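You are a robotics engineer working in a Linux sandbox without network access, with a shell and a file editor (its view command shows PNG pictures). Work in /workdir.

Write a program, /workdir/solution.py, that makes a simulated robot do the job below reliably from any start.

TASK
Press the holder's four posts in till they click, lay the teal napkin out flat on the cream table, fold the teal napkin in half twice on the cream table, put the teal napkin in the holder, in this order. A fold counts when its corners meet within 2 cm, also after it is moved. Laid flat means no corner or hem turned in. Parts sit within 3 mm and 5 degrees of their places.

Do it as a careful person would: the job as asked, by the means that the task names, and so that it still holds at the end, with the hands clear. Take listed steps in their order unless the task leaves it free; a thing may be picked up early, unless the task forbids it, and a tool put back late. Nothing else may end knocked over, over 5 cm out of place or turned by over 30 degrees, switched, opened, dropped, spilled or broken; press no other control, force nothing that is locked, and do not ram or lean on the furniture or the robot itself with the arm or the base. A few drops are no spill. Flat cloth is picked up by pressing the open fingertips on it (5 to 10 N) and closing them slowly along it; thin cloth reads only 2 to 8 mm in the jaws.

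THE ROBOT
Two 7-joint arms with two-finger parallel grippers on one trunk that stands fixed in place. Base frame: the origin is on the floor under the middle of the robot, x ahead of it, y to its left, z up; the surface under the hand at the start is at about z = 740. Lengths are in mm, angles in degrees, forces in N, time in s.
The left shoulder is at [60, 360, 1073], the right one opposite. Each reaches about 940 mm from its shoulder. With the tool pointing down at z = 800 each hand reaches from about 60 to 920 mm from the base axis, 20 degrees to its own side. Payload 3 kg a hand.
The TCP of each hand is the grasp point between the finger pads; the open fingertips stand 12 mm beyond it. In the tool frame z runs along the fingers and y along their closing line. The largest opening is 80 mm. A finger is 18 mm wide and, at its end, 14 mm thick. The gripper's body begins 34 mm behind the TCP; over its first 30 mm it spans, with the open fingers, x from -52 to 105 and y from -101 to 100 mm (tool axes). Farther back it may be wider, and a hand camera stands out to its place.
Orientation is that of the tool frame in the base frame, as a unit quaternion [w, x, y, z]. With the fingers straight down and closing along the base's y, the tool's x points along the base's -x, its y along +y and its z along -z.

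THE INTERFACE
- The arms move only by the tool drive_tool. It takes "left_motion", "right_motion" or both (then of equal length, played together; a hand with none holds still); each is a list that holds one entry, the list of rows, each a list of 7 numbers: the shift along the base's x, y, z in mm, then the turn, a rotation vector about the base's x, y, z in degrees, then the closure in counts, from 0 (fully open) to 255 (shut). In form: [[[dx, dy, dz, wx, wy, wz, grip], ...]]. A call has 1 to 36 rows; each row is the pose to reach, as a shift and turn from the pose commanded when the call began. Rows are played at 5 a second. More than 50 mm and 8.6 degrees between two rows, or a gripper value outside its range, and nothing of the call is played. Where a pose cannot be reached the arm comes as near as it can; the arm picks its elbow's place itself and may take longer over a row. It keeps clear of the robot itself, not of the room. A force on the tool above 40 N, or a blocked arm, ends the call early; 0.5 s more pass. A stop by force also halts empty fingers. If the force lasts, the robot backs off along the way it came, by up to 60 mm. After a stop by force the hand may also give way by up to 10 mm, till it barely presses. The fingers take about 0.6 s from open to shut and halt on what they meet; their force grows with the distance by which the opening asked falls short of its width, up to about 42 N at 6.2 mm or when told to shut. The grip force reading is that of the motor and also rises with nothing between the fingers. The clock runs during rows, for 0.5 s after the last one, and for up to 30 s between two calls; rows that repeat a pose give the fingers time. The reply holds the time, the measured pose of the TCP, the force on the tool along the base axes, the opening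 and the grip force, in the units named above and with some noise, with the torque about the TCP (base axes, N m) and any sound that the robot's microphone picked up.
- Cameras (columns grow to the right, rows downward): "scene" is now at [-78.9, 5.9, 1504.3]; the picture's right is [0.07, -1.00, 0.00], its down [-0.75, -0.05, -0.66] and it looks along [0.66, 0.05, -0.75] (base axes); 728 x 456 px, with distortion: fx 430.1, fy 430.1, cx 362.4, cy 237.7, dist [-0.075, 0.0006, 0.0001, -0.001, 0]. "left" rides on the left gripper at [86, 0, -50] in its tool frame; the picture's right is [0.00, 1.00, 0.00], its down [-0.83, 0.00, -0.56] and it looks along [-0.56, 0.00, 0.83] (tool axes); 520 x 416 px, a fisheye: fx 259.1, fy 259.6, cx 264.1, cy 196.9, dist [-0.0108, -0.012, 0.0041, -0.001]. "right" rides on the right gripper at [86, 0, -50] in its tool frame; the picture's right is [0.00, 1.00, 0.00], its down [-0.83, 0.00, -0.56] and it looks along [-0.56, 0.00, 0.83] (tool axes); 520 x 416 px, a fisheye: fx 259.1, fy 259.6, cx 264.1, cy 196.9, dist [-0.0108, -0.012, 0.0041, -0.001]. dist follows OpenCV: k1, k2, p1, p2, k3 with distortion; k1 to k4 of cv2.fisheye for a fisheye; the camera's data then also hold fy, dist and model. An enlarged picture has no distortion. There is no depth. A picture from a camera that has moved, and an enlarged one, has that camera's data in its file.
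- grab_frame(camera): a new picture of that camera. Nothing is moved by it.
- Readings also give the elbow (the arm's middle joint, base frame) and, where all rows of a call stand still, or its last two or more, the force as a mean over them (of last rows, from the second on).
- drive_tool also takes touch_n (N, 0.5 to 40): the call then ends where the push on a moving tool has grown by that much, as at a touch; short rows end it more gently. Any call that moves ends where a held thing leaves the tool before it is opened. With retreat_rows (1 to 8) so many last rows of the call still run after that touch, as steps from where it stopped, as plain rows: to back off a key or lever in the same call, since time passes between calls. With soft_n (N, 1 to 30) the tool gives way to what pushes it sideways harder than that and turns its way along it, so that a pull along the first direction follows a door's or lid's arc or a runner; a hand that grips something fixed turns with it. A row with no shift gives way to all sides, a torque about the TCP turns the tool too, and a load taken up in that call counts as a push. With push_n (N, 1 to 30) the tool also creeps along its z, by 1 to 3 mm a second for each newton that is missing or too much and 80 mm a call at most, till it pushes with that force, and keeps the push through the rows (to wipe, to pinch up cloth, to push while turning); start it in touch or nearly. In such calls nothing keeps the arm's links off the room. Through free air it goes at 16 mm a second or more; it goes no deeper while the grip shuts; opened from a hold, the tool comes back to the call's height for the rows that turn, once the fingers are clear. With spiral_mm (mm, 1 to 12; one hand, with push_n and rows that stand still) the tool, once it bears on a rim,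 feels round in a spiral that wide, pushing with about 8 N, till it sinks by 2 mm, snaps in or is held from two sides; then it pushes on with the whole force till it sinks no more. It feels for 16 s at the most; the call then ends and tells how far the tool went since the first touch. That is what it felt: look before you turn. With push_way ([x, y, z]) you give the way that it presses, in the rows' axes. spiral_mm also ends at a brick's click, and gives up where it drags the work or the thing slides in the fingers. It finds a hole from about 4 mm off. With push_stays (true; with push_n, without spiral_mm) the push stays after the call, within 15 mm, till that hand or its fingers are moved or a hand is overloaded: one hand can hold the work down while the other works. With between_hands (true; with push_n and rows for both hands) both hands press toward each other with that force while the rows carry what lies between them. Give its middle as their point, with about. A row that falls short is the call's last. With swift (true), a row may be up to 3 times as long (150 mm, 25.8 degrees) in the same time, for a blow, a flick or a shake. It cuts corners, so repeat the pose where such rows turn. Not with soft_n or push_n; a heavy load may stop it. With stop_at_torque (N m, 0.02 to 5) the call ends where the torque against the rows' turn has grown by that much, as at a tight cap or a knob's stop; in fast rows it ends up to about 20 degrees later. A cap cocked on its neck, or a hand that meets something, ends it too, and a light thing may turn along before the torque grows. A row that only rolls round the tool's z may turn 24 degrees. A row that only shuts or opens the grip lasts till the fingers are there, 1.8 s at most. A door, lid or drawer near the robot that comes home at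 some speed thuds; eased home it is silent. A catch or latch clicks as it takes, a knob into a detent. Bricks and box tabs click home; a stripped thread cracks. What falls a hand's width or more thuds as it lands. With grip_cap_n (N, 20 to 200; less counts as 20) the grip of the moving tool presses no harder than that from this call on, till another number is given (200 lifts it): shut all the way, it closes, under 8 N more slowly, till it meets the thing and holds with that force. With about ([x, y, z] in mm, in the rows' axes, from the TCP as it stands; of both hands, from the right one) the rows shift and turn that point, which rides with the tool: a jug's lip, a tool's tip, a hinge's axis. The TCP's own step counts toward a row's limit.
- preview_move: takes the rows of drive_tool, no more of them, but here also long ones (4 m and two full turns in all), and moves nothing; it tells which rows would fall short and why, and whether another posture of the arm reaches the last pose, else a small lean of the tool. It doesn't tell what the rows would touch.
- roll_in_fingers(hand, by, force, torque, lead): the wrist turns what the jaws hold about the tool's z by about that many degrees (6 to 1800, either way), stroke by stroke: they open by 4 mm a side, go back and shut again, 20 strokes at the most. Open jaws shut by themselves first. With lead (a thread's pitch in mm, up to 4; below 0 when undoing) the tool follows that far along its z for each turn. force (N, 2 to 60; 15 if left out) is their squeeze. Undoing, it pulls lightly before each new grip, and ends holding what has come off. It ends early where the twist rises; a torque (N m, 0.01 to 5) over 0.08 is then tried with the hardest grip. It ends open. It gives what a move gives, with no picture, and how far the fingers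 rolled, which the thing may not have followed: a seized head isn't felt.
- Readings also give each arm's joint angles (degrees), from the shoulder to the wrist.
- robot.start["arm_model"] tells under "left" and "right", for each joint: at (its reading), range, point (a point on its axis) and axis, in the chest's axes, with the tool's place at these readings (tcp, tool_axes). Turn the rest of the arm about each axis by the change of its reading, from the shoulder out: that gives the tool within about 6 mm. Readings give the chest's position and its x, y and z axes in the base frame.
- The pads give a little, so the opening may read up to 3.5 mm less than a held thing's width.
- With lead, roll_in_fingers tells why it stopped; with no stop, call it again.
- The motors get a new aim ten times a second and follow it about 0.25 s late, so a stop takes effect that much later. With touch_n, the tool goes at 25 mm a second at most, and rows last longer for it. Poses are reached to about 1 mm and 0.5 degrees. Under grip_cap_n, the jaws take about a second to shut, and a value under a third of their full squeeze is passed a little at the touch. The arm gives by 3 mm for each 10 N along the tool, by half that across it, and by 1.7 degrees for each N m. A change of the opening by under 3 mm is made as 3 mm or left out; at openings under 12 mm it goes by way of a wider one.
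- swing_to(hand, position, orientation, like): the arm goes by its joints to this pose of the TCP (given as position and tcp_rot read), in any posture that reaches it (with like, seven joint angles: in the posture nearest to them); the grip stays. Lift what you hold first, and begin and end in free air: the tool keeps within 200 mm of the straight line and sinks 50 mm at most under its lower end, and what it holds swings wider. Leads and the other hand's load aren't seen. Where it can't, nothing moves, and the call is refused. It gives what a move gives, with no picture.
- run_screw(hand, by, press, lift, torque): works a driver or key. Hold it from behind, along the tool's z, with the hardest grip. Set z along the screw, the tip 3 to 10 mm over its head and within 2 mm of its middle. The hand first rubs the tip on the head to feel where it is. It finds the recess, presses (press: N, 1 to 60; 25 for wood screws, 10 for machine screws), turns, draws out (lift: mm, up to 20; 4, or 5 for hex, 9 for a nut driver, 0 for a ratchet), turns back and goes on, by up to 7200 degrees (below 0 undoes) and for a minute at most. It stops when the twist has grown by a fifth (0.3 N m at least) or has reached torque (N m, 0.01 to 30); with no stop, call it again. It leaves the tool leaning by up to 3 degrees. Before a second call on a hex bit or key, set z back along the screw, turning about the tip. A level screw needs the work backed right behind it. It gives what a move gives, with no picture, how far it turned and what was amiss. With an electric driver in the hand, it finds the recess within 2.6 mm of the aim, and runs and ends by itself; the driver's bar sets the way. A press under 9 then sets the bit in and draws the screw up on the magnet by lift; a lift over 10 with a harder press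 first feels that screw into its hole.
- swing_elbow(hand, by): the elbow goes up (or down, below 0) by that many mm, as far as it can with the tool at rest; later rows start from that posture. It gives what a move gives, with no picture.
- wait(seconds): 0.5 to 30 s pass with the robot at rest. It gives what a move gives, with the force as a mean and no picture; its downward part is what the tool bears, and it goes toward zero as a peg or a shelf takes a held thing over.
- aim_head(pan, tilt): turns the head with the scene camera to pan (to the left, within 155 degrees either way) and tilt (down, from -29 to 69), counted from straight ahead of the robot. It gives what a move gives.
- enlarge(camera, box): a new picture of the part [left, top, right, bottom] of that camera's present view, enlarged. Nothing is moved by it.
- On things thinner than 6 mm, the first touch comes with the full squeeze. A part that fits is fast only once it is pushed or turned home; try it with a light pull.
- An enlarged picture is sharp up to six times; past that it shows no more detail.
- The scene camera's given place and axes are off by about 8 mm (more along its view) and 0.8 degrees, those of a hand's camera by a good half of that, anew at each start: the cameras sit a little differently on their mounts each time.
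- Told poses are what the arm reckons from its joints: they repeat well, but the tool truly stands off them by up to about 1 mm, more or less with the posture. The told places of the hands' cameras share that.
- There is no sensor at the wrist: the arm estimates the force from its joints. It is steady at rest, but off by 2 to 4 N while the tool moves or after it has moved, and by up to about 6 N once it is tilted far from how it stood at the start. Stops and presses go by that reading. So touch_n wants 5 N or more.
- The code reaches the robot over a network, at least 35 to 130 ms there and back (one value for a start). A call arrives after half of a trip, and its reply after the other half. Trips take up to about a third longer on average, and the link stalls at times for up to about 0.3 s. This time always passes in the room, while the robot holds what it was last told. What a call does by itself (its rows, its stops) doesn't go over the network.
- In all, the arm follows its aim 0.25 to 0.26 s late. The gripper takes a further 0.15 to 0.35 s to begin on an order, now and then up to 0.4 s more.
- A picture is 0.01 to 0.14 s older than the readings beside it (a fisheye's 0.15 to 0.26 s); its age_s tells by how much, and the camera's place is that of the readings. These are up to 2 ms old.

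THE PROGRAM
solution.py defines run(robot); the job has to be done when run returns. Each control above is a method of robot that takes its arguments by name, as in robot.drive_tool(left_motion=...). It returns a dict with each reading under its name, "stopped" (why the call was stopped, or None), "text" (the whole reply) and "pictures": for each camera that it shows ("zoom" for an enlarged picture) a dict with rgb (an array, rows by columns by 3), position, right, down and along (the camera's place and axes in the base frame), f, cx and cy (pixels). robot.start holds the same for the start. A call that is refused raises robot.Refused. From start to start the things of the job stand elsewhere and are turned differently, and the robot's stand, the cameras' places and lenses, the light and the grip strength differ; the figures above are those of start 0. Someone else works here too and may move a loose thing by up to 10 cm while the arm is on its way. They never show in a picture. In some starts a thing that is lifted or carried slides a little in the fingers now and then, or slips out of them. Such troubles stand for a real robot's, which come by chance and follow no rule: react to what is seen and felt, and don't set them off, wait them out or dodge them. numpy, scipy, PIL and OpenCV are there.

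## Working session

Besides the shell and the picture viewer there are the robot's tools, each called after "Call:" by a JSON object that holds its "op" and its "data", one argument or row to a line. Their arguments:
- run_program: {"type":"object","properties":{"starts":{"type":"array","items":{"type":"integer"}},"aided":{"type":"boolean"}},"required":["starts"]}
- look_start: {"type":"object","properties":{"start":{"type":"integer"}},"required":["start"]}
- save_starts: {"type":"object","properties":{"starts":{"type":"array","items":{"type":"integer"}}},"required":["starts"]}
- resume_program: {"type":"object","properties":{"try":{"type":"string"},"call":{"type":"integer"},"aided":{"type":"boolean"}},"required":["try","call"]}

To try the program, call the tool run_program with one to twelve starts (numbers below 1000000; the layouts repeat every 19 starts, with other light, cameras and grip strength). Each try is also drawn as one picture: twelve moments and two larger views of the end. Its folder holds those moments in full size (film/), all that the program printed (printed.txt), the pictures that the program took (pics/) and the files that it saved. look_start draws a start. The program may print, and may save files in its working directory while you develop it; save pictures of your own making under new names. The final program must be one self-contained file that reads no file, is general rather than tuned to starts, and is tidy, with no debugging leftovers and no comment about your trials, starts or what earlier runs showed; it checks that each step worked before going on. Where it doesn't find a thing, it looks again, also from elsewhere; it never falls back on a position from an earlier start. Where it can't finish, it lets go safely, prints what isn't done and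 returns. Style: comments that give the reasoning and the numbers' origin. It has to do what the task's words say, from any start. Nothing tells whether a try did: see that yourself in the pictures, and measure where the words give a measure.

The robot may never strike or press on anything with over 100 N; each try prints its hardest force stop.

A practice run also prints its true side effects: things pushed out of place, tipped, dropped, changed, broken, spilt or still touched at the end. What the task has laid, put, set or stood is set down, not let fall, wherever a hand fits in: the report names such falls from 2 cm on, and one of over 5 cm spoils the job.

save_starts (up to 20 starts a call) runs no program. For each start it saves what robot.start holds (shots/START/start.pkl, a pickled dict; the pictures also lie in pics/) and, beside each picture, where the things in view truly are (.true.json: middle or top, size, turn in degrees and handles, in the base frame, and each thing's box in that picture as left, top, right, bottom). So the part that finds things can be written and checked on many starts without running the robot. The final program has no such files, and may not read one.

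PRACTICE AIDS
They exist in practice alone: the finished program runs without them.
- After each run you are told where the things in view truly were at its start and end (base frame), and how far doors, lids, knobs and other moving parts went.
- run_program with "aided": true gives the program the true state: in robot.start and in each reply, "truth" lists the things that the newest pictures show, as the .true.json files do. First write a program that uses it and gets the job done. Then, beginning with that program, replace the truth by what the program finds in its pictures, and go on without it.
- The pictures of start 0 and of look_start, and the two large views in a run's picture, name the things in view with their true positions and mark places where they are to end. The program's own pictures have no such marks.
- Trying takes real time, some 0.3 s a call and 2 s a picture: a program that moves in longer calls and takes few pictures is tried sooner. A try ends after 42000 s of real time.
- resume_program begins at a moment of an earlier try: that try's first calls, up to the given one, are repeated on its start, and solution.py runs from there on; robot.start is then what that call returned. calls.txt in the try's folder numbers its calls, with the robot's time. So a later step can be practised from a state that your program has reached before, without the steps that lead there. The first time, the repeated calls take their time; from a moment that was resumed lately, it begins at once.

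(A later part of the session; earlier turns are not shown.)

View /workdir/v/a.png

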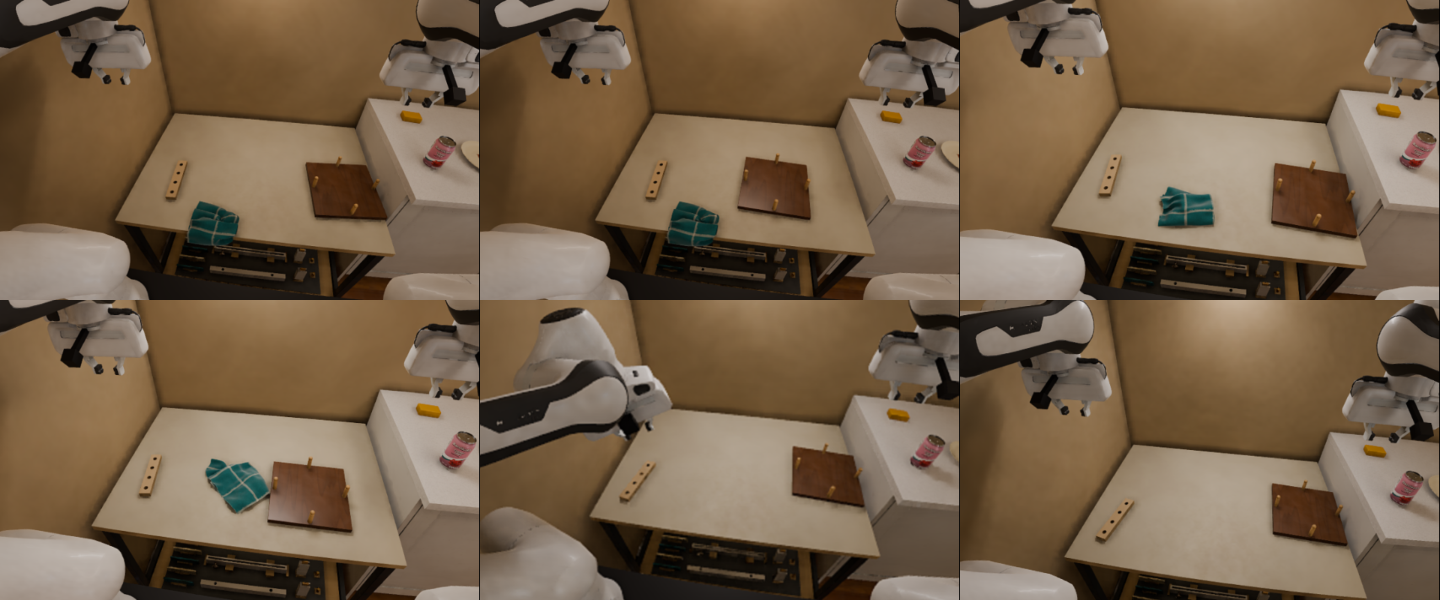

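```bash
cd /workdir && cat src/d_posts.py
```

```text
# ---- Step 1: the posts ----

POST_HOLD = 41.0    # the TCP above a held post's foot: the post's top stays 6 mm under the palm
STRAIGHT_DOWN = [0.0, 0.0, -1.0]
SIGHT = 45.0        # with a held post's foot so high over a hole, the camera sees the hole past it
PECK = 4.0          # aiming so far under a rim presses on it with 13 N, as the arm gives 3 mm for 10 N
ENTERED = 3.2       # a foot that sinks so far is past the bevel of 2 mm; the catch is 10 mm down
# A hole takes a foot within 1 mm. Places to try, along and across the hand; a post can only swivel along it.
PECKS = ((-1.5, 0), (1.5, 0), (0, 1.3), (0, -1.3), (-3, 0), (3, 0))
LOOSE_SEEN = 0.5    # where no post is known to be: true ones score from 0.6, edges of other things under 0.5


class Posts:
    """Takes the posts from their block and presses them into the holder."""

    def __init__(self, room):
        self.room, self.rig = room, room.rig
        self.in_block = [0, 1, 2, 3] * 2    # seats that may hold a post, each to be tried twice
        self.loose = False                  # whether a post is out of the block and in no hand
        self.stood = None                   # where that post was stood, if it was
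        self.clicks = 0                     # the clicks heard before the present post
        self.offset = None                  # the TCP from a hole as seen, with the held post in it (hand's axes)

    def pose_over(self, hand, place, z, tilt=0.0, spare=0.0):
        """The pose that has a held post's foot at that place and height, or None."""
        return self.room.pose_at(hand, at(place, z + POST_HOLD), tilts=(tilt,), spare=spare)

    def lift(self, hand):
        self.rig.go({hand: self.rig.pose(hand).moved(22 * UP)}, speed=50)
        self.rig.go({hand: self.rig.pose(hand).at_height(TRAVEL_Z)})

    def crosswise(self, hand, pose):
        """That pose turned a quarter round the vertical, or None if the hand has no room for it."""
        return self.room.pose_at(hand, pose.p, pose.yaw, (90, -90), (pose.tilt,))

    def regrip_crosswise(self, hand, pose):
        """Lets go of the standing post and shuts on it from a quarter turn away, which centres it both ways."""
        pose = self.crosswise(hand, pose) or pose
        self.rig.set_jaws([hand], POST_JAWS, rows=3)
        self.rig.go({hand: pose}, speed=60, rest=1)
        self.room.settle(hand, pose)
        self.rig.set_jaws([hand], 0.0, rows=3)

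    def sight_hole(self, hand, pose):
        """Where the hand's camera puts the hole under that pose, or None."""
        self.room.travel(hand, pose.at_height(HOLDER_Z + POST_HOLD + SIGHT), rest=2)
        return find_hole(self.room.look(hand), pose.p[:2], 14.0)

    def take_from_block(self):
        """Takes the farthest post with the left hand, which may tilt for those close to its shoulder."""
        if not self.in_block:
            raise Trouble("a post is missing")
        self.room.sight_block()
        places = placed(SEATS, self.room.block)
        seat = max(self.in_block, key=lambda k: dist(places[k], SHOULDER["left"][:2]))
        # Within 55 degrees of crosswise, the fingers pass between the neighbours.
        pose = self.room.pose_at("left", at(places[seat], POST_FOOT_Z + POST_HOLD), wrap(self.room.block[2], 180),
                                 range(-55, 56, 5), (0, -10, -20, -30))
        if pose is None:
            raise Trouble("a post in the block is out of reach")
        self.in_block.remove(seat)
        if not self.room.grip_post("left", pose, POST_FOOT_Z):
            return None
        self.in_block = [k for k in self.in_block if k != seat]
        # The seat is a hole at the holder's height, and this is where the hand stands with the post in it.
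        # Measuring that takes out both the camera's error and the post's place in the jaws.
        pose = self.rig.pose("left")
        self.rig.go({"left": pose.moved(22 * UP)}, speed=50)
        hole = self.sight_hole("left", pose)
        self.offset = None if hole is None else placed(pose.p[:2] - hole, (0, 0, -pose.yaw))
        log("  seat offset", self.offset)  # DEV
        return "left"

    def take_upright(self, place, foot_z, hole):
        """Takes a post that stands free, if it can with a hand that reaches the hole."""
        for hand in sorted(HANDS, key=lambda h: not self.reached_by(h, hole)):
            pose = self.room.pose_at(hand, at(place, foot_z + POST_HOLD + 1), tilts=(0, 15, -20))
            if pose is not None:
                self.room.park([OTHER[hand]])
                if not self.room.grip_post(hand, pose, foot_z):
                    return None
                if foot_z == self.room.level_at(place):
                    self.regrip_crosswise(hand, self.rig.pose(hand))
                self.lift(hand)
                return hand
        return None

    def take_lying(self, post, level):
        """One hand takes a lying post by its foot and offers the ball to the other, which is returned."""
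        # The ball must point away from the camera, where the hand's body is short.
        grip = at(placed([12.0 - POST_LENGTH / 2, 0.0], post), level + TIP + 1.5)
        options = []
        for hand in HANDS:
            middle = bearing(hand, grip) + np.mean(ROLL_RANGE[hand])
            yaw = middle + wrap(post[2] - middle)
            pose = self.room.pose_at(hand, grip, yaw, range(-30, 31, 5), (0, 12, -15, -28))
            if pose is not None:
                options.append((abs(pose.yaw - yaw) + abs(pose.tilt), hand, pose))
        if not options:
            return None
        _, giver, pose = min(options, key=lambda option: option[0])
        taker = OTHER[giver]
        self.room.park([taker])
        pose = pose.moved(9 * abs(math.sin(math.radians(pose.tilt))) * UP)     # a tilted finger's corner dips
        self.room.travel(giver, pose.at_height(TRAVEL_Z), opening=POST_JAWS)
        self.rig.go({giver: pose.at_height(HOLDER_Z + 85)}, speed=100)     # the hand's body is over any post
        self.room.settle(giver, pose.at_height(HOLDER_Z + 85))
        self.rig.go({giver: pose}, touch_n=8)
        if self.rig.pose(giver).p[2] < pose.p[2] + 4:
            self.rig.set_jaws([giver], 0.0, rows=3)
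        log("  lying grip", giver, pose, self.rig.pose(giver), self.rig.width(giver))  # DEV
        if not self.room.holds_post(giver):
            self.room.let_go_post(giver)
            return None
        self.lift(giver)
        # Each hand leans by 45 degrees, and their jaws cross, so that the second pair sets the post straight.
        toward = np.array([0.0, -SIDE[giver]])
        offer = tilted(at((self.room.table[0] - 100, 0.0), 930.0), angle_of(toward), pose.tilt + 45)
        if not self.room.travel(giver, Pose(offer.p, offer.yaw, pose.tilt * toward)):
            return giver
        self.rig.go({giver: offer}, rest=1)
        self.room.settle(giver, offer)
        along, under = unit(at(toward, 1)), unit(at(toward, -1))
        take = Pose(offer.p + (pose.p[2] - level - POST_RADIUS) * under + (POST_HOLD + 5 - 12) * along, 0.0, -45 * toward)
        self.rig.go({taker: take.moved(90 * along)}, opening=POST_JAWS)
        self.room.settle(taker, take.moved(90 * along))
        self.rig.go({taker: take}, speed=60, rest=1)
        self.room.settle(taker, take)
        self.rig.set_jaws([taker], 0.0, rows=3)
        log("  handover", offer, take, self.rig.pose(taker), self.rig.width(giver), self.rig.width(taker), self.rig.force(taker))  # DEV
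        holder = taker if self.room.holds_post(taker) else giver
        self.rig.set_jaws([OTHER[holder]], POST_JAWS)
        self.rig.go({giver: offer.moved(-70 * along), taker: take.moved(70 * along)})
        self.rig.go({h: Pose(self.rig.pose(h).p + [0, 80 * SIDE[h], 0], self.rig.pose(h).yaw) for h in HANDS})
        self.room.park([OTHER[holder]])
        return holder

    def views_of_table(self):
        """The head's view, and then the hands' views behind what hides things from it."""
        table = self.room.table
        self.room.park()
        yield "scene", self.room.look_closely(placed(rectangle(*TABLE_SIZE), table))
        for hand in HANDS:
            for spot in ((120, 300), (120, 60), (-150, 250)):
                self.room.park([OTHER[hand]])
                place = within_reach(hand, placed(spot * np.array([1, SIDE[hand]]), table), 720.0)
                pose = self.room.pose_at(hand, at(place, 1000.0), tilts=(0, -20))
                if pose is not None and self.room.travel(hand, pose, rest=1):
                    yield hand, self.room.look(hand)

    def examine(self, view, bar):
        """A close look at a patch of beech: (score, lying or not, pose or place, height of what bears it), or None."""
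        room = self.room
        # Seen from its side, a lying post shows which end is the ball, and an upright one shows as such.
        hand = min(HANDS, key=lambda h: abs(dist(bar[:2], SHOULDER[h][:2]) - 550))
        side = bearing(hand, bar) + wrap(bar[2] + 90 - bearing(hand, bar), 180)
        pose = room.pose_at(hand, at(within_reach(hand, bar, 760.0), HOLDER_Z + 120), side, tilts=(0, -20))
        room.park([OTHER[hand]])
        if pose is None or not room.travel(hand, pose, rest=1):
            return None
        close, cream, holes, fits = room.look(hand), room.cream[hand], placed(HOLES, room.holder), []
        for level in (TABLE_Z, HOLDER_Z):
            middle = view.on_level(view.project(at(bar, TABLE_Z + 12)), level + POST_RADIUS)[0]
            post, score = find_lying_post(close, cream, np.r_[middle, bar[2]], level)
            if room.level_at(post) == level:
                fits.append((score, True, post, level))
            for z in (level,) if level == TABLE_Z else (level, level - 10):     # on the holder or in a hole
                place, score = find_upright_post(close, cream, middle + 25 * unit(view.eye[:2] - middle), z, 24.0)
                nearest = min(range(4), key=lambda k: dist(place, holes[k]))
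                if dist(place, holes[nearest]) < 25 and nearest in room.seated:
                    continue
                if room.level_at(place) == level and (dist(place, holes[nearest]) < 5) == (z < level):
                    fits.append((score, False, place, z))
        log("  examine", bar, fits, devtruth(self.rig, "beech post"))  # DEV
        return max(fits, key=lambda fit: fit[0], default=None)

    def take_loose(self, hole):
        """Takes the post that was stood for the other hand, or seeks one that has fallen or been moved."""
        stood, self.stood, self.offset = self.stood, None, None
        if stood is not None:
            return self.take_upright(stood, TABLE_Z, hole)
        room = self.room
        self.rig.wait(6)    # a fallen post rolls on for some seconds
        room.refind_holder()
        room.refind_block()
        stake = [at(p, z) for p in rectangle(16, 16) for z in (HOLDER_Z, POST_FOOT_Z + POST_LENGTH + 2)]
        known = [stake + at(placed(HOLES[k], room.holder), 0) for k in room.seated]
        known += [stake + at(placed(SEATS[k], room.block), 0) for k in set(self.in_block)]
        known += [np.array([at(p, z) for p in placed(rectangle(*BLOCK_SIZE), room.block) for z in (TABLE_Z, BLOCK_Z)])]
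        for camera, view in self.views_of_table():
            for _ in range(2):
                bar = find_beech_bar(view, room.cream[camera], room.table, known)
                if bar is None:
                    break
                score, lying, post, level = self.examine(view, bar) or (0, None, None, None)
                if score > LOOSE_SEEN:
                    return self.take_lying(post, level) if lying else self.take_upright(post, level, hole)
                known.append(np.array([at(p, TABLE_Z + 12) for p in placed(rectangle(60, 12), bar)]))
        # It is not on the table, so it may have dropped back into its seat.
        self.loose, self.in_block = False, self.in_block + [k for k in range(4) if k not in self.in_block]
        return None

    def relay_spot(self):
        """Open table that both hands reach, where a post can stand while the hands change."""
        chart = Chart(self.room.table, np.array([360.0, 510.0]), 5.0)
        teal = self.room.teal_on_table(self.room.look("scene"), "scene", chart)
        space = ndimage.distance_transform_edt(self.room.free_table(chart) & ~teal) * chart.step
        places = chart.grid(0)[..., :2]
        for hand in HANDS:
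            radius = np.linalg.norm(places - SHOULDER[hand][:2], axis=-1)
            space[(radius > 740) | (radius < 350)] = 0
        score = np.minimum(space, 80) - 0.02 * np.linalg.norm(places - self.room.holder[:2], axis=-1)
        return places[np.unravel_index(score.argmax(), score.shape)]

    def push_down(self, hand, force):
        """Pushes straight down with shut jaws till the hand sinks no more, and returns the TCP's height."""
        for _ in range(5):
            self.rig.set_jaws([hand], 0.0, rest=4, push_n=force, push_way=STRAIGHT_DOWN)
            log("  push", force, self.rig.pose(hand), self.rig.force(hand), "t", self.rig.now["time_s"])  # DEV
            if self.rig.force(hand)[2] > 0.8 * force:
                break
        return self.rig.pose(hand).p[2]

    def peck(self, hand, pose):
        """Sets the held post down at that pose, lets it sink if it will, and returns the TCP's height.

        Rubbing it along, or pressing for long, would swivel it in the jaws.
        """
        over = pose.moved(3 * UP)
        self.rig.follow({hand: [self.rig.pose(hand).at_height(over.p[2] + PECK), over]}, speed=40, rest=1)
        self.room.settle(hand, over)
        aim = over.p[2]
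        for step in (3 + PECK, 2.5, 2.5):
            self.rig.go({hand: self.rig.pose(hand).moved(-step * UP)}, speed=15)
            aim -= step
            if self.rig.pose(hand).p[2] - aim > 0.8 * PECK:
                break
        log("  peck", pose, self.rig.pose(hand).p, self.rig.force(hand), "t", self.rig.now["time_s"])  # DEV
        return self.rig.pose(hand).p[2]

    def bear(self, hand, pose):
        """Lowers the held post onto what it should just touch at that pose, and returns the TCP's height.

        It feels its way from 30 mm up, since the post may have slid down in the fingers.
        """
        self.rig.go({hand: pose.moved(30 * UP)}, rest=1)
        for _ in range(3):
            if not self.rig.go({hand: pose.moved(5 * UP)}, touch_n=7)["stopped"]:
                break
            level = self.rig.pose(hand).p[2]
            if self.peck(hand, pose.at_height(level)) > level - ENTERED:    # else the touch was a false one
                return self.rig.pose(hand).p[2]
        return self.peck(hand, pose)

    def stand(self, hand):
        """Stands the held post on open table and leaves it."""
        spot = self.relay_spot()
        pose = self.pose_over(hand, spot, TABLE_Z, self.rig.pose(hand).tilt) or self.pose_over(hand, spot, TABLE_Z)
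        self.room.travel(hand, pose.moved(30 * UP))
        if self.room.holds_post(hand):
            self.bear(hand, pose)
            self.stood = spot
        self.room.let_go_post(hand)

    def aim(self, hand, pose):
        """The pose that has the held post's foot at the mouth of the hole near that pose, or None."""
        for _ in range(2):      # the second look is from straight above it, as at the block
            hole = self.sight_hole(hand, pose)
            if hole is None:
                return None
            pose = Pose(at(hole, pose.p[2]), pose.yaw, pose.lean)
        offset, turned = self.offset, self.crosswise(hand, pose)
        if offset is None:
            # The camera's error turns with the hand, so a second look from a quarter turn away shows it.
            other = turned and self.sight_hole(hand, turned)
            swing = np.array([placed(np.eye(2), (0, 0, p.yaw)).T for p in (pose, turned or pose)])
            offset = np.zeros(2) if other is None else np.linalg.solve(swing[0] - swing[1], other - hole)
        log("  aim", hand, hole, offset, self.offset is None, [t for t in devtruth(self.rig, "beech post") if t[0][2] > 800], self.rig.pose(hand))  # DEV
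        return Pose(at(placed(offset, (*hole, pose.yaw)), pose.p[2]), pose.yaw, pose.lean)

    def set_in(self, hand, pose):
        """Feels for the hole round that pose; True once the foot has gone in."""
        rim = self.bear(hand, pose)
        if rim < pose.p[2] - ENTERED:
            return True
        for spot in PECKS:
            if self.clicked() or not self.room.holds_post(hand):
                break
            if self.peck(hand, Pose(at(placed(spot, (*pose.p[:2], pose.yaw)), rim), pose.yaw, pose.lean)) < rim - ENTERED:
                return True
        return False

    def clicked(self):
        """Whether a catch has been heard to take since the last post was seated."""
        return self.rig.clicks > self.clicks

    def press_home(self, hand):
        """Presses the post that has entered a hole till it clicks."""
        for _ in range(3):
            if self.clicked() or not self.room.holds_post(hand):
                return
            self.push_down(hand, 12)    # down to the catch
            grip = self.rig.pose(hand)
            if self.clicked():
                return
            # The hard push goes on the ball: in a grip the post would jam, as the arm gives sideways.
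            home = Pose(at(grip.p, POST_FOOT_Z + POST_LENGTH + TIP), grip.yaw)
            self.rig.set_jaws([hand], POST_JAWS, rows=3)
            self.rig.follow({hand: [grip.at_height(home.p[2] + 16), home.moved(16 * UP)]}, speed=100)
            self.rig.set_jaws([hand], 0.0)
            self.rig.go({hand: home.moved(-3 * UP)}, touch_n=7)
            if self.rig.pose(hand).p[2] > home.p[2] - 2:    # else there is no post under the fingers
                self.push_down(hand, 30)
            self.rig.go({hand: home.moved(16 * UP)}, speed=100)
            if not self.clicked():      # it is wedged aslant
                self.rig.set_jaws([hand], POST_JAWS)
                self.rig.go({hand: grip}, touch_n=8)
                self.regrip_crosswise(hand, self.rig.pose(hand))

    def insert(self, hand, hole):
        """Presses the held post into that hole; True once it has clicked."""
        self.clicks = self.rig.clicks
        for _ in range(2):
            pose = self.pose_over(hand, placed(HOLES[hole], self.room.holder), HOLDER_Z, self.rig.pose(hand).tilt)
            if pose is None or not self.room.holds_post(hand):
                return False
            pose = self.aim(hand, pose)
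            if pose is None:
                self.room.refind_holder()
                continue
            if self.room.holds_post(hand) and self.set_in(hand, pose):
                self.press_home(hand)
            if self.clicked():
                self.room.let_go_post(hand)
                self.room.seated.add(hole)
            else:
                self.lift(hand)
            break
        return self.clicked()

    def reached_by(self, hand, hole, tilt=0.0):
        place = placed(HOLES[hole], self.room.holder)
        return all(self.pose_over(hand, place, HOLDER_Z + lift, t, spare=5.0) for lift in (0, 60) for t in (0.0, tilt))

    def next_hole(self):
        """An empty hole within reach; if there is none, the holder is drawn nearer."""
        for _ in range(3):
            empty = sorted(set(range(4)) - self.room.seated,
                           key=lambda k: -dist(placed(HOLES[k], self.room.holder), SHOULDER["left"][:2]))
            for hand in HANDS:
                for hole in empty:
                    if self.reached_by(hand, hole):
                        return hole
            # 620 mm from the shoulder, every hole lies within the 765 that a hand reaches upright.
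            self.room.slide_holder(np.r_[within_reach("right", self.room.holder, 620.0), self.room.holder[2]], 20, 20)
        raise Trouble("a hole of the holder is out of reach")

    def run(self):
        for _ in range(20):     # a post takes one round, two if it changes hands, more if it slips
            hole = self.next_hole()
            hand = self.take_loose(hole) if self.loose else self.take_from_block()
            if hand is None:
                continue
            self.loose = not (self.reached_by(hand, hole, self.rig.pose(hand).tilt) and self.insert(hand, hole))
            if len(self.room.seated) == 4:
                return
            if self.loose and self.room.holds_post(hand):
                self.stand(hand)
            if not self.loose and hand == "right":
                self.room.park([hand])
        raise Trouble("a post would not go in")
```

```bash
cd /workdir && for s in 11 13; do echo "== $s"; src/lg.sh runs/043_start$s 1,34 140 "heard\|stop: row"; done; grep -m1 -A1 "ELBOW" runs/043_start1/log.txt | cut -c1-150
```

```text
== 11
 grip left <[755.8 342.2 785. ] yaw -12> w 14 t 45.7
 seat offset [0.1 0.3]
 aim left [678.8 -92.1] [0.1 0.3] False [([679, -92, 838], 0, -126)] <[679.2 -92.4 843.9] yaw -36>
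 peck <[679.1 -91.9 799. ] yaw -36> [679. -92.1 797.5] [-2.2 1.2 8.8] t 61.9
 peck <[677.9 -91. 797.5] yaw -36> [678.3 -91.8 789.2] [ 0.9 -2.1 0. ] t 68.7
 push 12 <[678.5 -92. 785.2] yaw -36> [-3.8 -2.2 9.7] t 70.2
 grip left <[706.2 352.3 785. ] yaw -12> w 14 t 87.6
 seat offset [-0.2 0.1]
 stop: row 15 (left hand): the held thing left the tool {'left': <[ 564.2 -147.8 889.9] yaw -45>}
 aim left [ 547.7 -203.8] [-0.2 0.1] False [] <[ 547.6 -203.8 844.2] yaw -49>
 examine [ 599. -127. 90.] [((0.6652324711758714), True, ([ 583.6, -123.1, 272. ]), 758)] [([608, 372, 778], 0, -101), ([657, 362, 778], 0, 
 lying grip left <[ 582.8 -100.6 771.5] yaw -88> <[ 582.5 -100.6 778. ] yaw -88> 32
 examine [ 599. -127. 90.] [((0.6665761357884942), True, ([ 583.6, -123.1, 272. ]), 758)] [([608, 372, 778], 0, -101), ([657, 362, 778], 0, 
 lying grip left <[ 582.8 -100.6 771.5] yaw -88> <[ 583.4 -101.1 778.2] yaw -88> 32
 examine [ 599. -127. 90.] [((0.6614580679783754), True, ([ 583.6, -123.1, 632. ]), 758)] [([608, 372, 778], 0, -101), ([657, 362, 778], 0, 
 lying grip left <[ 582.8 -100.6 771.5] yaw -88> <[ 584. -100.5 777.2] yaw -88 lean [1. 0.]> 32
 examine [ 599. -127. 90.] [((0.6623104727486062), True, ([ 583.6, -123.1, 632. ]), 758)] [([608, 372, 778], 0, -101), ([657, 362, 778], 0, 
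 lying grip left <[ 582.8 -100.6 771.5] yaw -88> <[ 582.6 -100.6 778.1] yaw -88> 32
 examine [ 599. -125. 90.] [((0.6651242576881314), True, ([ 584.1, -122.7, 271. ]), 758)] [([608, 372, 778], 0, -101), ([657, 362, 778], 0, 
 lying grip left <[ 583.7 -100.2 771.5] yaw -89> <[ 584. -101.3 777.5] yaw -89> 32
 examine [ 599. -125. 90.] [((0.6649393915171804), True, ([ 583.1, -124.2, 272. ]), 758)] [([608, 372, 778], 0, -101), ([657, 362, 778], 0, 
 lying grip left <[ 582.3 -101.7 771.5] yaw -88> <[ 583. -102.4 777.6] yaw -88> 32
 examine [ 599. -127. 90.] [((0.6643660842930926), True, ([ 584.1, -123.1, 632. ]), 758)] [([608, 372, 778], 0, -101), ([657, 362, 778], 0, 
 lying grip left <[ 583.3 -100.6 771.5] yaw -88> <[ 583.7 -101.5 778.2] yaw -88> 32
 examine [ 599. -127. 90.] [((0.6709622420419007), True, ([ 583.6, -122.6, 272. ]), 758)] [([608, 372, 778], 0, -101), ([657, 362, 778], 0, 
 lying grip left <[ 582.8 -100.1 771.5] yaw -88> <[ 583.1 -100.7 777.4] yaw -88> 32
 examine [ 599. -127. 90.] [((0.6682170571297685), True, ([ 584.1, -123.1, 632. ]), 758)] [([608, 372, 778], 0, -101), ([657, 362, 778], 0, 
 lying grip left <[ 583.3 -100.6 771.5] yaw -88> <[ 583.3 -100. 778.9] yaw -88> 32
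 examine [ 599. -125. 90.] [((0.6633500370770209), True, ([ 583.6, -123.2, 632. ]), 758)] [([608, 372, 778], 0, -101), ([657, 362, 778], 0, 
 lying grip left <[ 582.8 -100.7 771.5] yaw -88> <[ 583.5 -101. 778.8] yaw -88> 32
 examine [ 599. -127. 90.] [((0.669864017537128), True, ([ 583.6, -123.1, 272. ]), 758)] [([608, 372, 778], 0, -101), ([657, 362, 778], 0, -
 lying grip left <[ 582.8 -100.6 771.5] yaw -88> <[ 582.9 -101.2 777.4] yaw -88> 32
 examine [ 599. -127. 90.] [((0.6609642448512052), True, ([ 583.6, -123.1, 272. ]), 758)] [([608, 372, 778], 0, -101), ([657, 362, 778], 0, 
 lying grip left <[ 582.8 -100.6 771.5] yaw -88> <[ 583.3 -100.7 777.6] yaw -88> 32
== 13
 grip left <[747.1 349.3 785. ] yaw 10> w 13.9 t 54
 seat offset [-0.4 0.2]
 aim left [ 576. -160.] [-0.4 0.2] False [([577, -162, 817], 0, -124)] <[ 576.1 -160.9 843.9] yaw -45>
 peck <[ 575.9 -159.6 817. ] yaw -45> [ 576.6 -159.4 817.6] [-3.6 1.8 11.2] t 68.8
 peck <[ 574.8 -158.5 817.6] yaw -45> [ 574.8 -159.1 808.9] [-0.8 0.7 1.1] t 75
 push 12 <[ 575.7 -160.2 804.9] yaw -45> [-3.4 1.3 11.3] t 76.7
 grip left <[698. 340.4 785. ] yaw 10> w 13.9 t 91
 seat offset [-0.3 0.2]
 peck <[502. -76. 781.] yaw -45> [501.9 -75.6 780.4] [-0.8 2.2 9.2] t 106
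 grip right <[503. -75.8 782. ] yaw 33> w 13.8 t 125
 aim right [ 809.7 -228.2] [ 0.5 -0. ] True [([810, -228, 837], 0, -157)] <[ 809.5 -228. 843.6] yaw 99>
 peck <[ 810.2 -228.1 799. ] yaw 10> [ 810.8 -228.3 789.8] [0.8 0. 1. ] t 156.8
 push 12 <[ 811.4 -228. 786.9] yaw 10> [-2.6 -0.9 11.9] t 158.4
 push 30 <[ 813. -227.4 825.5] yaw 10> [-11. -1.8 29.1] t 166.8
 grip left <[650.8 330.3 785. ] yaw 11> w 1.7 t 190.8
 grip left <[503.5 277.1 785. ] yaw 16> w 0 t 213.1
      ELBOW [-132.2, 420.1, 1330.0] <[ 363.7  254.5 1176. ] yaw -143 lean [10.8 -7.2]> [17.4, -52.7, -0.1, 150.6, 3.8, 69.5, -127.2]
      stop: stopped in row 17 (left hand): the arm was blocked; the commanded pose is now the measured one {'left': <[ 363.7  254.5 1176. ] yaw -143 l
```

```bash
cd /workdir && grep -v ELBOW runs/043_start13/log.txt | sed -n '/t 166.8/,$p' | sed 's/np.float64//g; s/array//g; s/  */ /g; s/\.0\b//g'| cut -c1-150; grep -m2 "stop.*left hand" runs/043_start11/log.txt | tail -1 | cut -c1-170; echo == 0; src/lg.sh runs/043_start0 1,60 125 "heard\|seat off\|peck\|push 12" | head -36; ls runs/043_start13/pics | tail -12 | tr '\n' ' '; python src/sheet.py 043_start13 4 360 $(ls runs/043_start13/pics/*.png | tail -8 | xargs -n1 basename)
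```

```text
 push 30 <[ 813. -227.4 825.5] yaw 10 lean [0.6 0.1]> [-11. -1.8 29.1] t 166.8
 block [673.9 336.3 11.1] [24 10 49 0]
 post [650.8 330.3] score [0.57, 0.6]
 grip left <[650.8 330.3 785. ] yaw 11 lean [0. 0.]> w 1.7 t 190.8
 block [515.3 270. 16.1] [25 3 25 5]
 post [503.5 277.1] score [0.45, 0.45]
 grip left <[503.5 277.1 785. ] yaw 16 lean [0. 0.]> w 0 t 213.1
 block [523.9 272.1 15.8] [25 5 23 0]
 post [470.8 264.9] score [0.1, 0.09]
 block [520.1 271. 16.5] [26 5 27 1]
 post [466.2 262.4] score [0.07, 0.05]
      stop: stopped in row 3 (left hand): the force on the tool changed by as much as was asked; the commanded pose now li {'left': <[ 582.5 -100.6  778. ] yaw -88 lean [
== 0
 grip left <[665.1 446.4 785. ] yaw -8> w 13.9 t 52
 aim left [615. 40.3] [ 0.9 -0.1] False [([616, 40, 837], 0, -120)] <[615.3 40.1 843.8] yaw -30>
 push 30 <[617.4 39.3 825.2] yaw -30> [-6.8 4.7 29.7] t 83.4
 grip left <[615.5 452.9 785. ] yaw -3> w 13.9 t 103.5
 aim left [481.9 -68.3] [ 0.1 -0.3] False [([483, -69, 836], 0, -141)] <[482.2 -68.4 843.6] yaw -45>
 grip left <[566.3 459.3 785. ] yaw -3> w 13.9 t 138.8
 grip right <[542.2 139.8 782. ] yaw 46> w 13.7 t 171.9
 aim right [724.7 -94.1] [ 1.4 -0.4] True [([725, -94, 837], 0, -147)] <[724.9 -94.7 843.8] yaw 111>
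 push 30 <[727.5 -93.4 825.2] yaw 22> [-8.4 -2.5 29.5] t 220.1
 grip left <[516.5 466. 785. ] yaw -3> w 13.9 t 242.8
 grip right <[542.8 140. 782. ] yaw 46> w 13.9 t 273.9
 stop: row 4 (right hand): the held thing left the tool {'right': <[542. 139.9 889.9] yaw 137>}
 examine [495. 121. 22.5] [((0.6378293237748958), True, ([493.2, 121.7, 202.5]), 740), ((0.2187399551948451), False, ([467.7,
 lying grip left <[514. 130.3 753.5] yaw -158> <[513.5 130.6 753.1] yaw -158> 12.5
 handover <[620. 0. 930.] yaw -90 lean [ 0. -45.]> <[620. -28.6 949.4] yaw 0 lean [-0. 45.]> <[620. -28.5 949.3] yaw -0 lean 
 aim right [ 591.4 -203.2] [ 1.3 -0.5] True [([591, -202, 834], 1, 43)] <[ 590.9 -202.9 844.5] yaw 107>
 stop: row 3 (right hand): the held thing left the tool {'right': <[ 593.1 -204.8 802. ] yaw 16>}
 examine [ 595. -231. 0.] [((0.666436384563994), True, ([ 598.9, -232.1, 180. ]), 740)] [([597, -232, 747], 90, -90), ([725, 
 lying grip right <[ 621.4 -232.1 753.5] yaw 180> <[ 621.7 -232.7 770.3] yaw 180> 31.9
 examine [ 597. -231. 0.] [((0.6721602876346623), True, ([ 598.9, -232.1, 179. ]), 740)] [([597, -232, 747], 90, -90), ([725,
 lying grip right <[ 621.4 -232.5 753.5] yaw 179> <[ 622.2 -231.6 770.3] yaw 179> 31.9
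 stop: row 1 (right hand): the force on the tool passed its limit at 40 N (the readings are from after the {'right': <[ 621.7
 examine [ 595. -231. 0.] [((0.6643910112510125), True, ([ 598.9, -232.1, 180. ]), 740)] [([597, -232, 747], 90, -90), ([725,
 lying grip right <[ 621.4 -232.1 753.5] yaw 180> <[ 622. -230.9 770.6] yaw 180> 31.9
 stop: row 1 (right hand): the force on the tool passed its limit at 40 N (the readings are from after the {'right': <[ 622.3
 examine [ 597. -231. 0.] [((0.6667097908942158), True, ([ 598.9, -232.1, 180. ]), 740)] [([597, -232, 747], 90, -90), ([725,
 lying grip right <[ 621.4 -232.1 753.5] yaw 180> <[ 622.3 -231.4 769.9] yaw 180> 31.9
 examine [ 597. -231. 0.] [((0.6657823635477572), True, ([ 598.9, -232.1, 180. ]), 740)] [([597, -232, 747], 90, -90), ([725,
 stop: row 4 (right hand): the force on the tool passed its limit at 40 N (the readings are from after the {'right': <[ 621.6
 lying grip right <[ 621.4 -232.1 753.5] yaw 180> <[ 621.6 -232.4 770. ] yaw 180> 31.9
 examine [ 595. -231. 0.] [((0.6640954225848978), True, ([ 598.9, -232.6, 179. ]), 740)] [([597, -232, 747], 90, -90), ([725,
 stop: row 4 (right hand): the force on the tool passed its limit at 40 N (the readings are from after the {'right': <[ 622.4
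 lying grip right <[ 621.4 -233. 753.5] yaw 179> <[ 622.4 -233. 770.2] yaw 179> 31.9
 examine [ 597. -231. 0.] [((0.6719188577751759), True, ([ 598.9, -232.1, 179. ]), 740)] [([597, -232, 747], 90, -90), ([725,
 lying grip right <[ 621.4 -232.5 753.5] yaw 179> <[ 622. -232.6 770.2] yaw 179> 31.9
 examine [ 597. -231. 0.] [((0.6665317678932646), True, ([ 598.4, -232.1, 180. ]), 740)] [([597, -232, 747], 90, -90), ([725,
159_left.json 159_left.png 161_left.json 161_left.png 172_left.json 172_left.png 174_left.json 174_left.png 176_left.json 176_left.png 179_left.json 179_left.png 8 pictures
```

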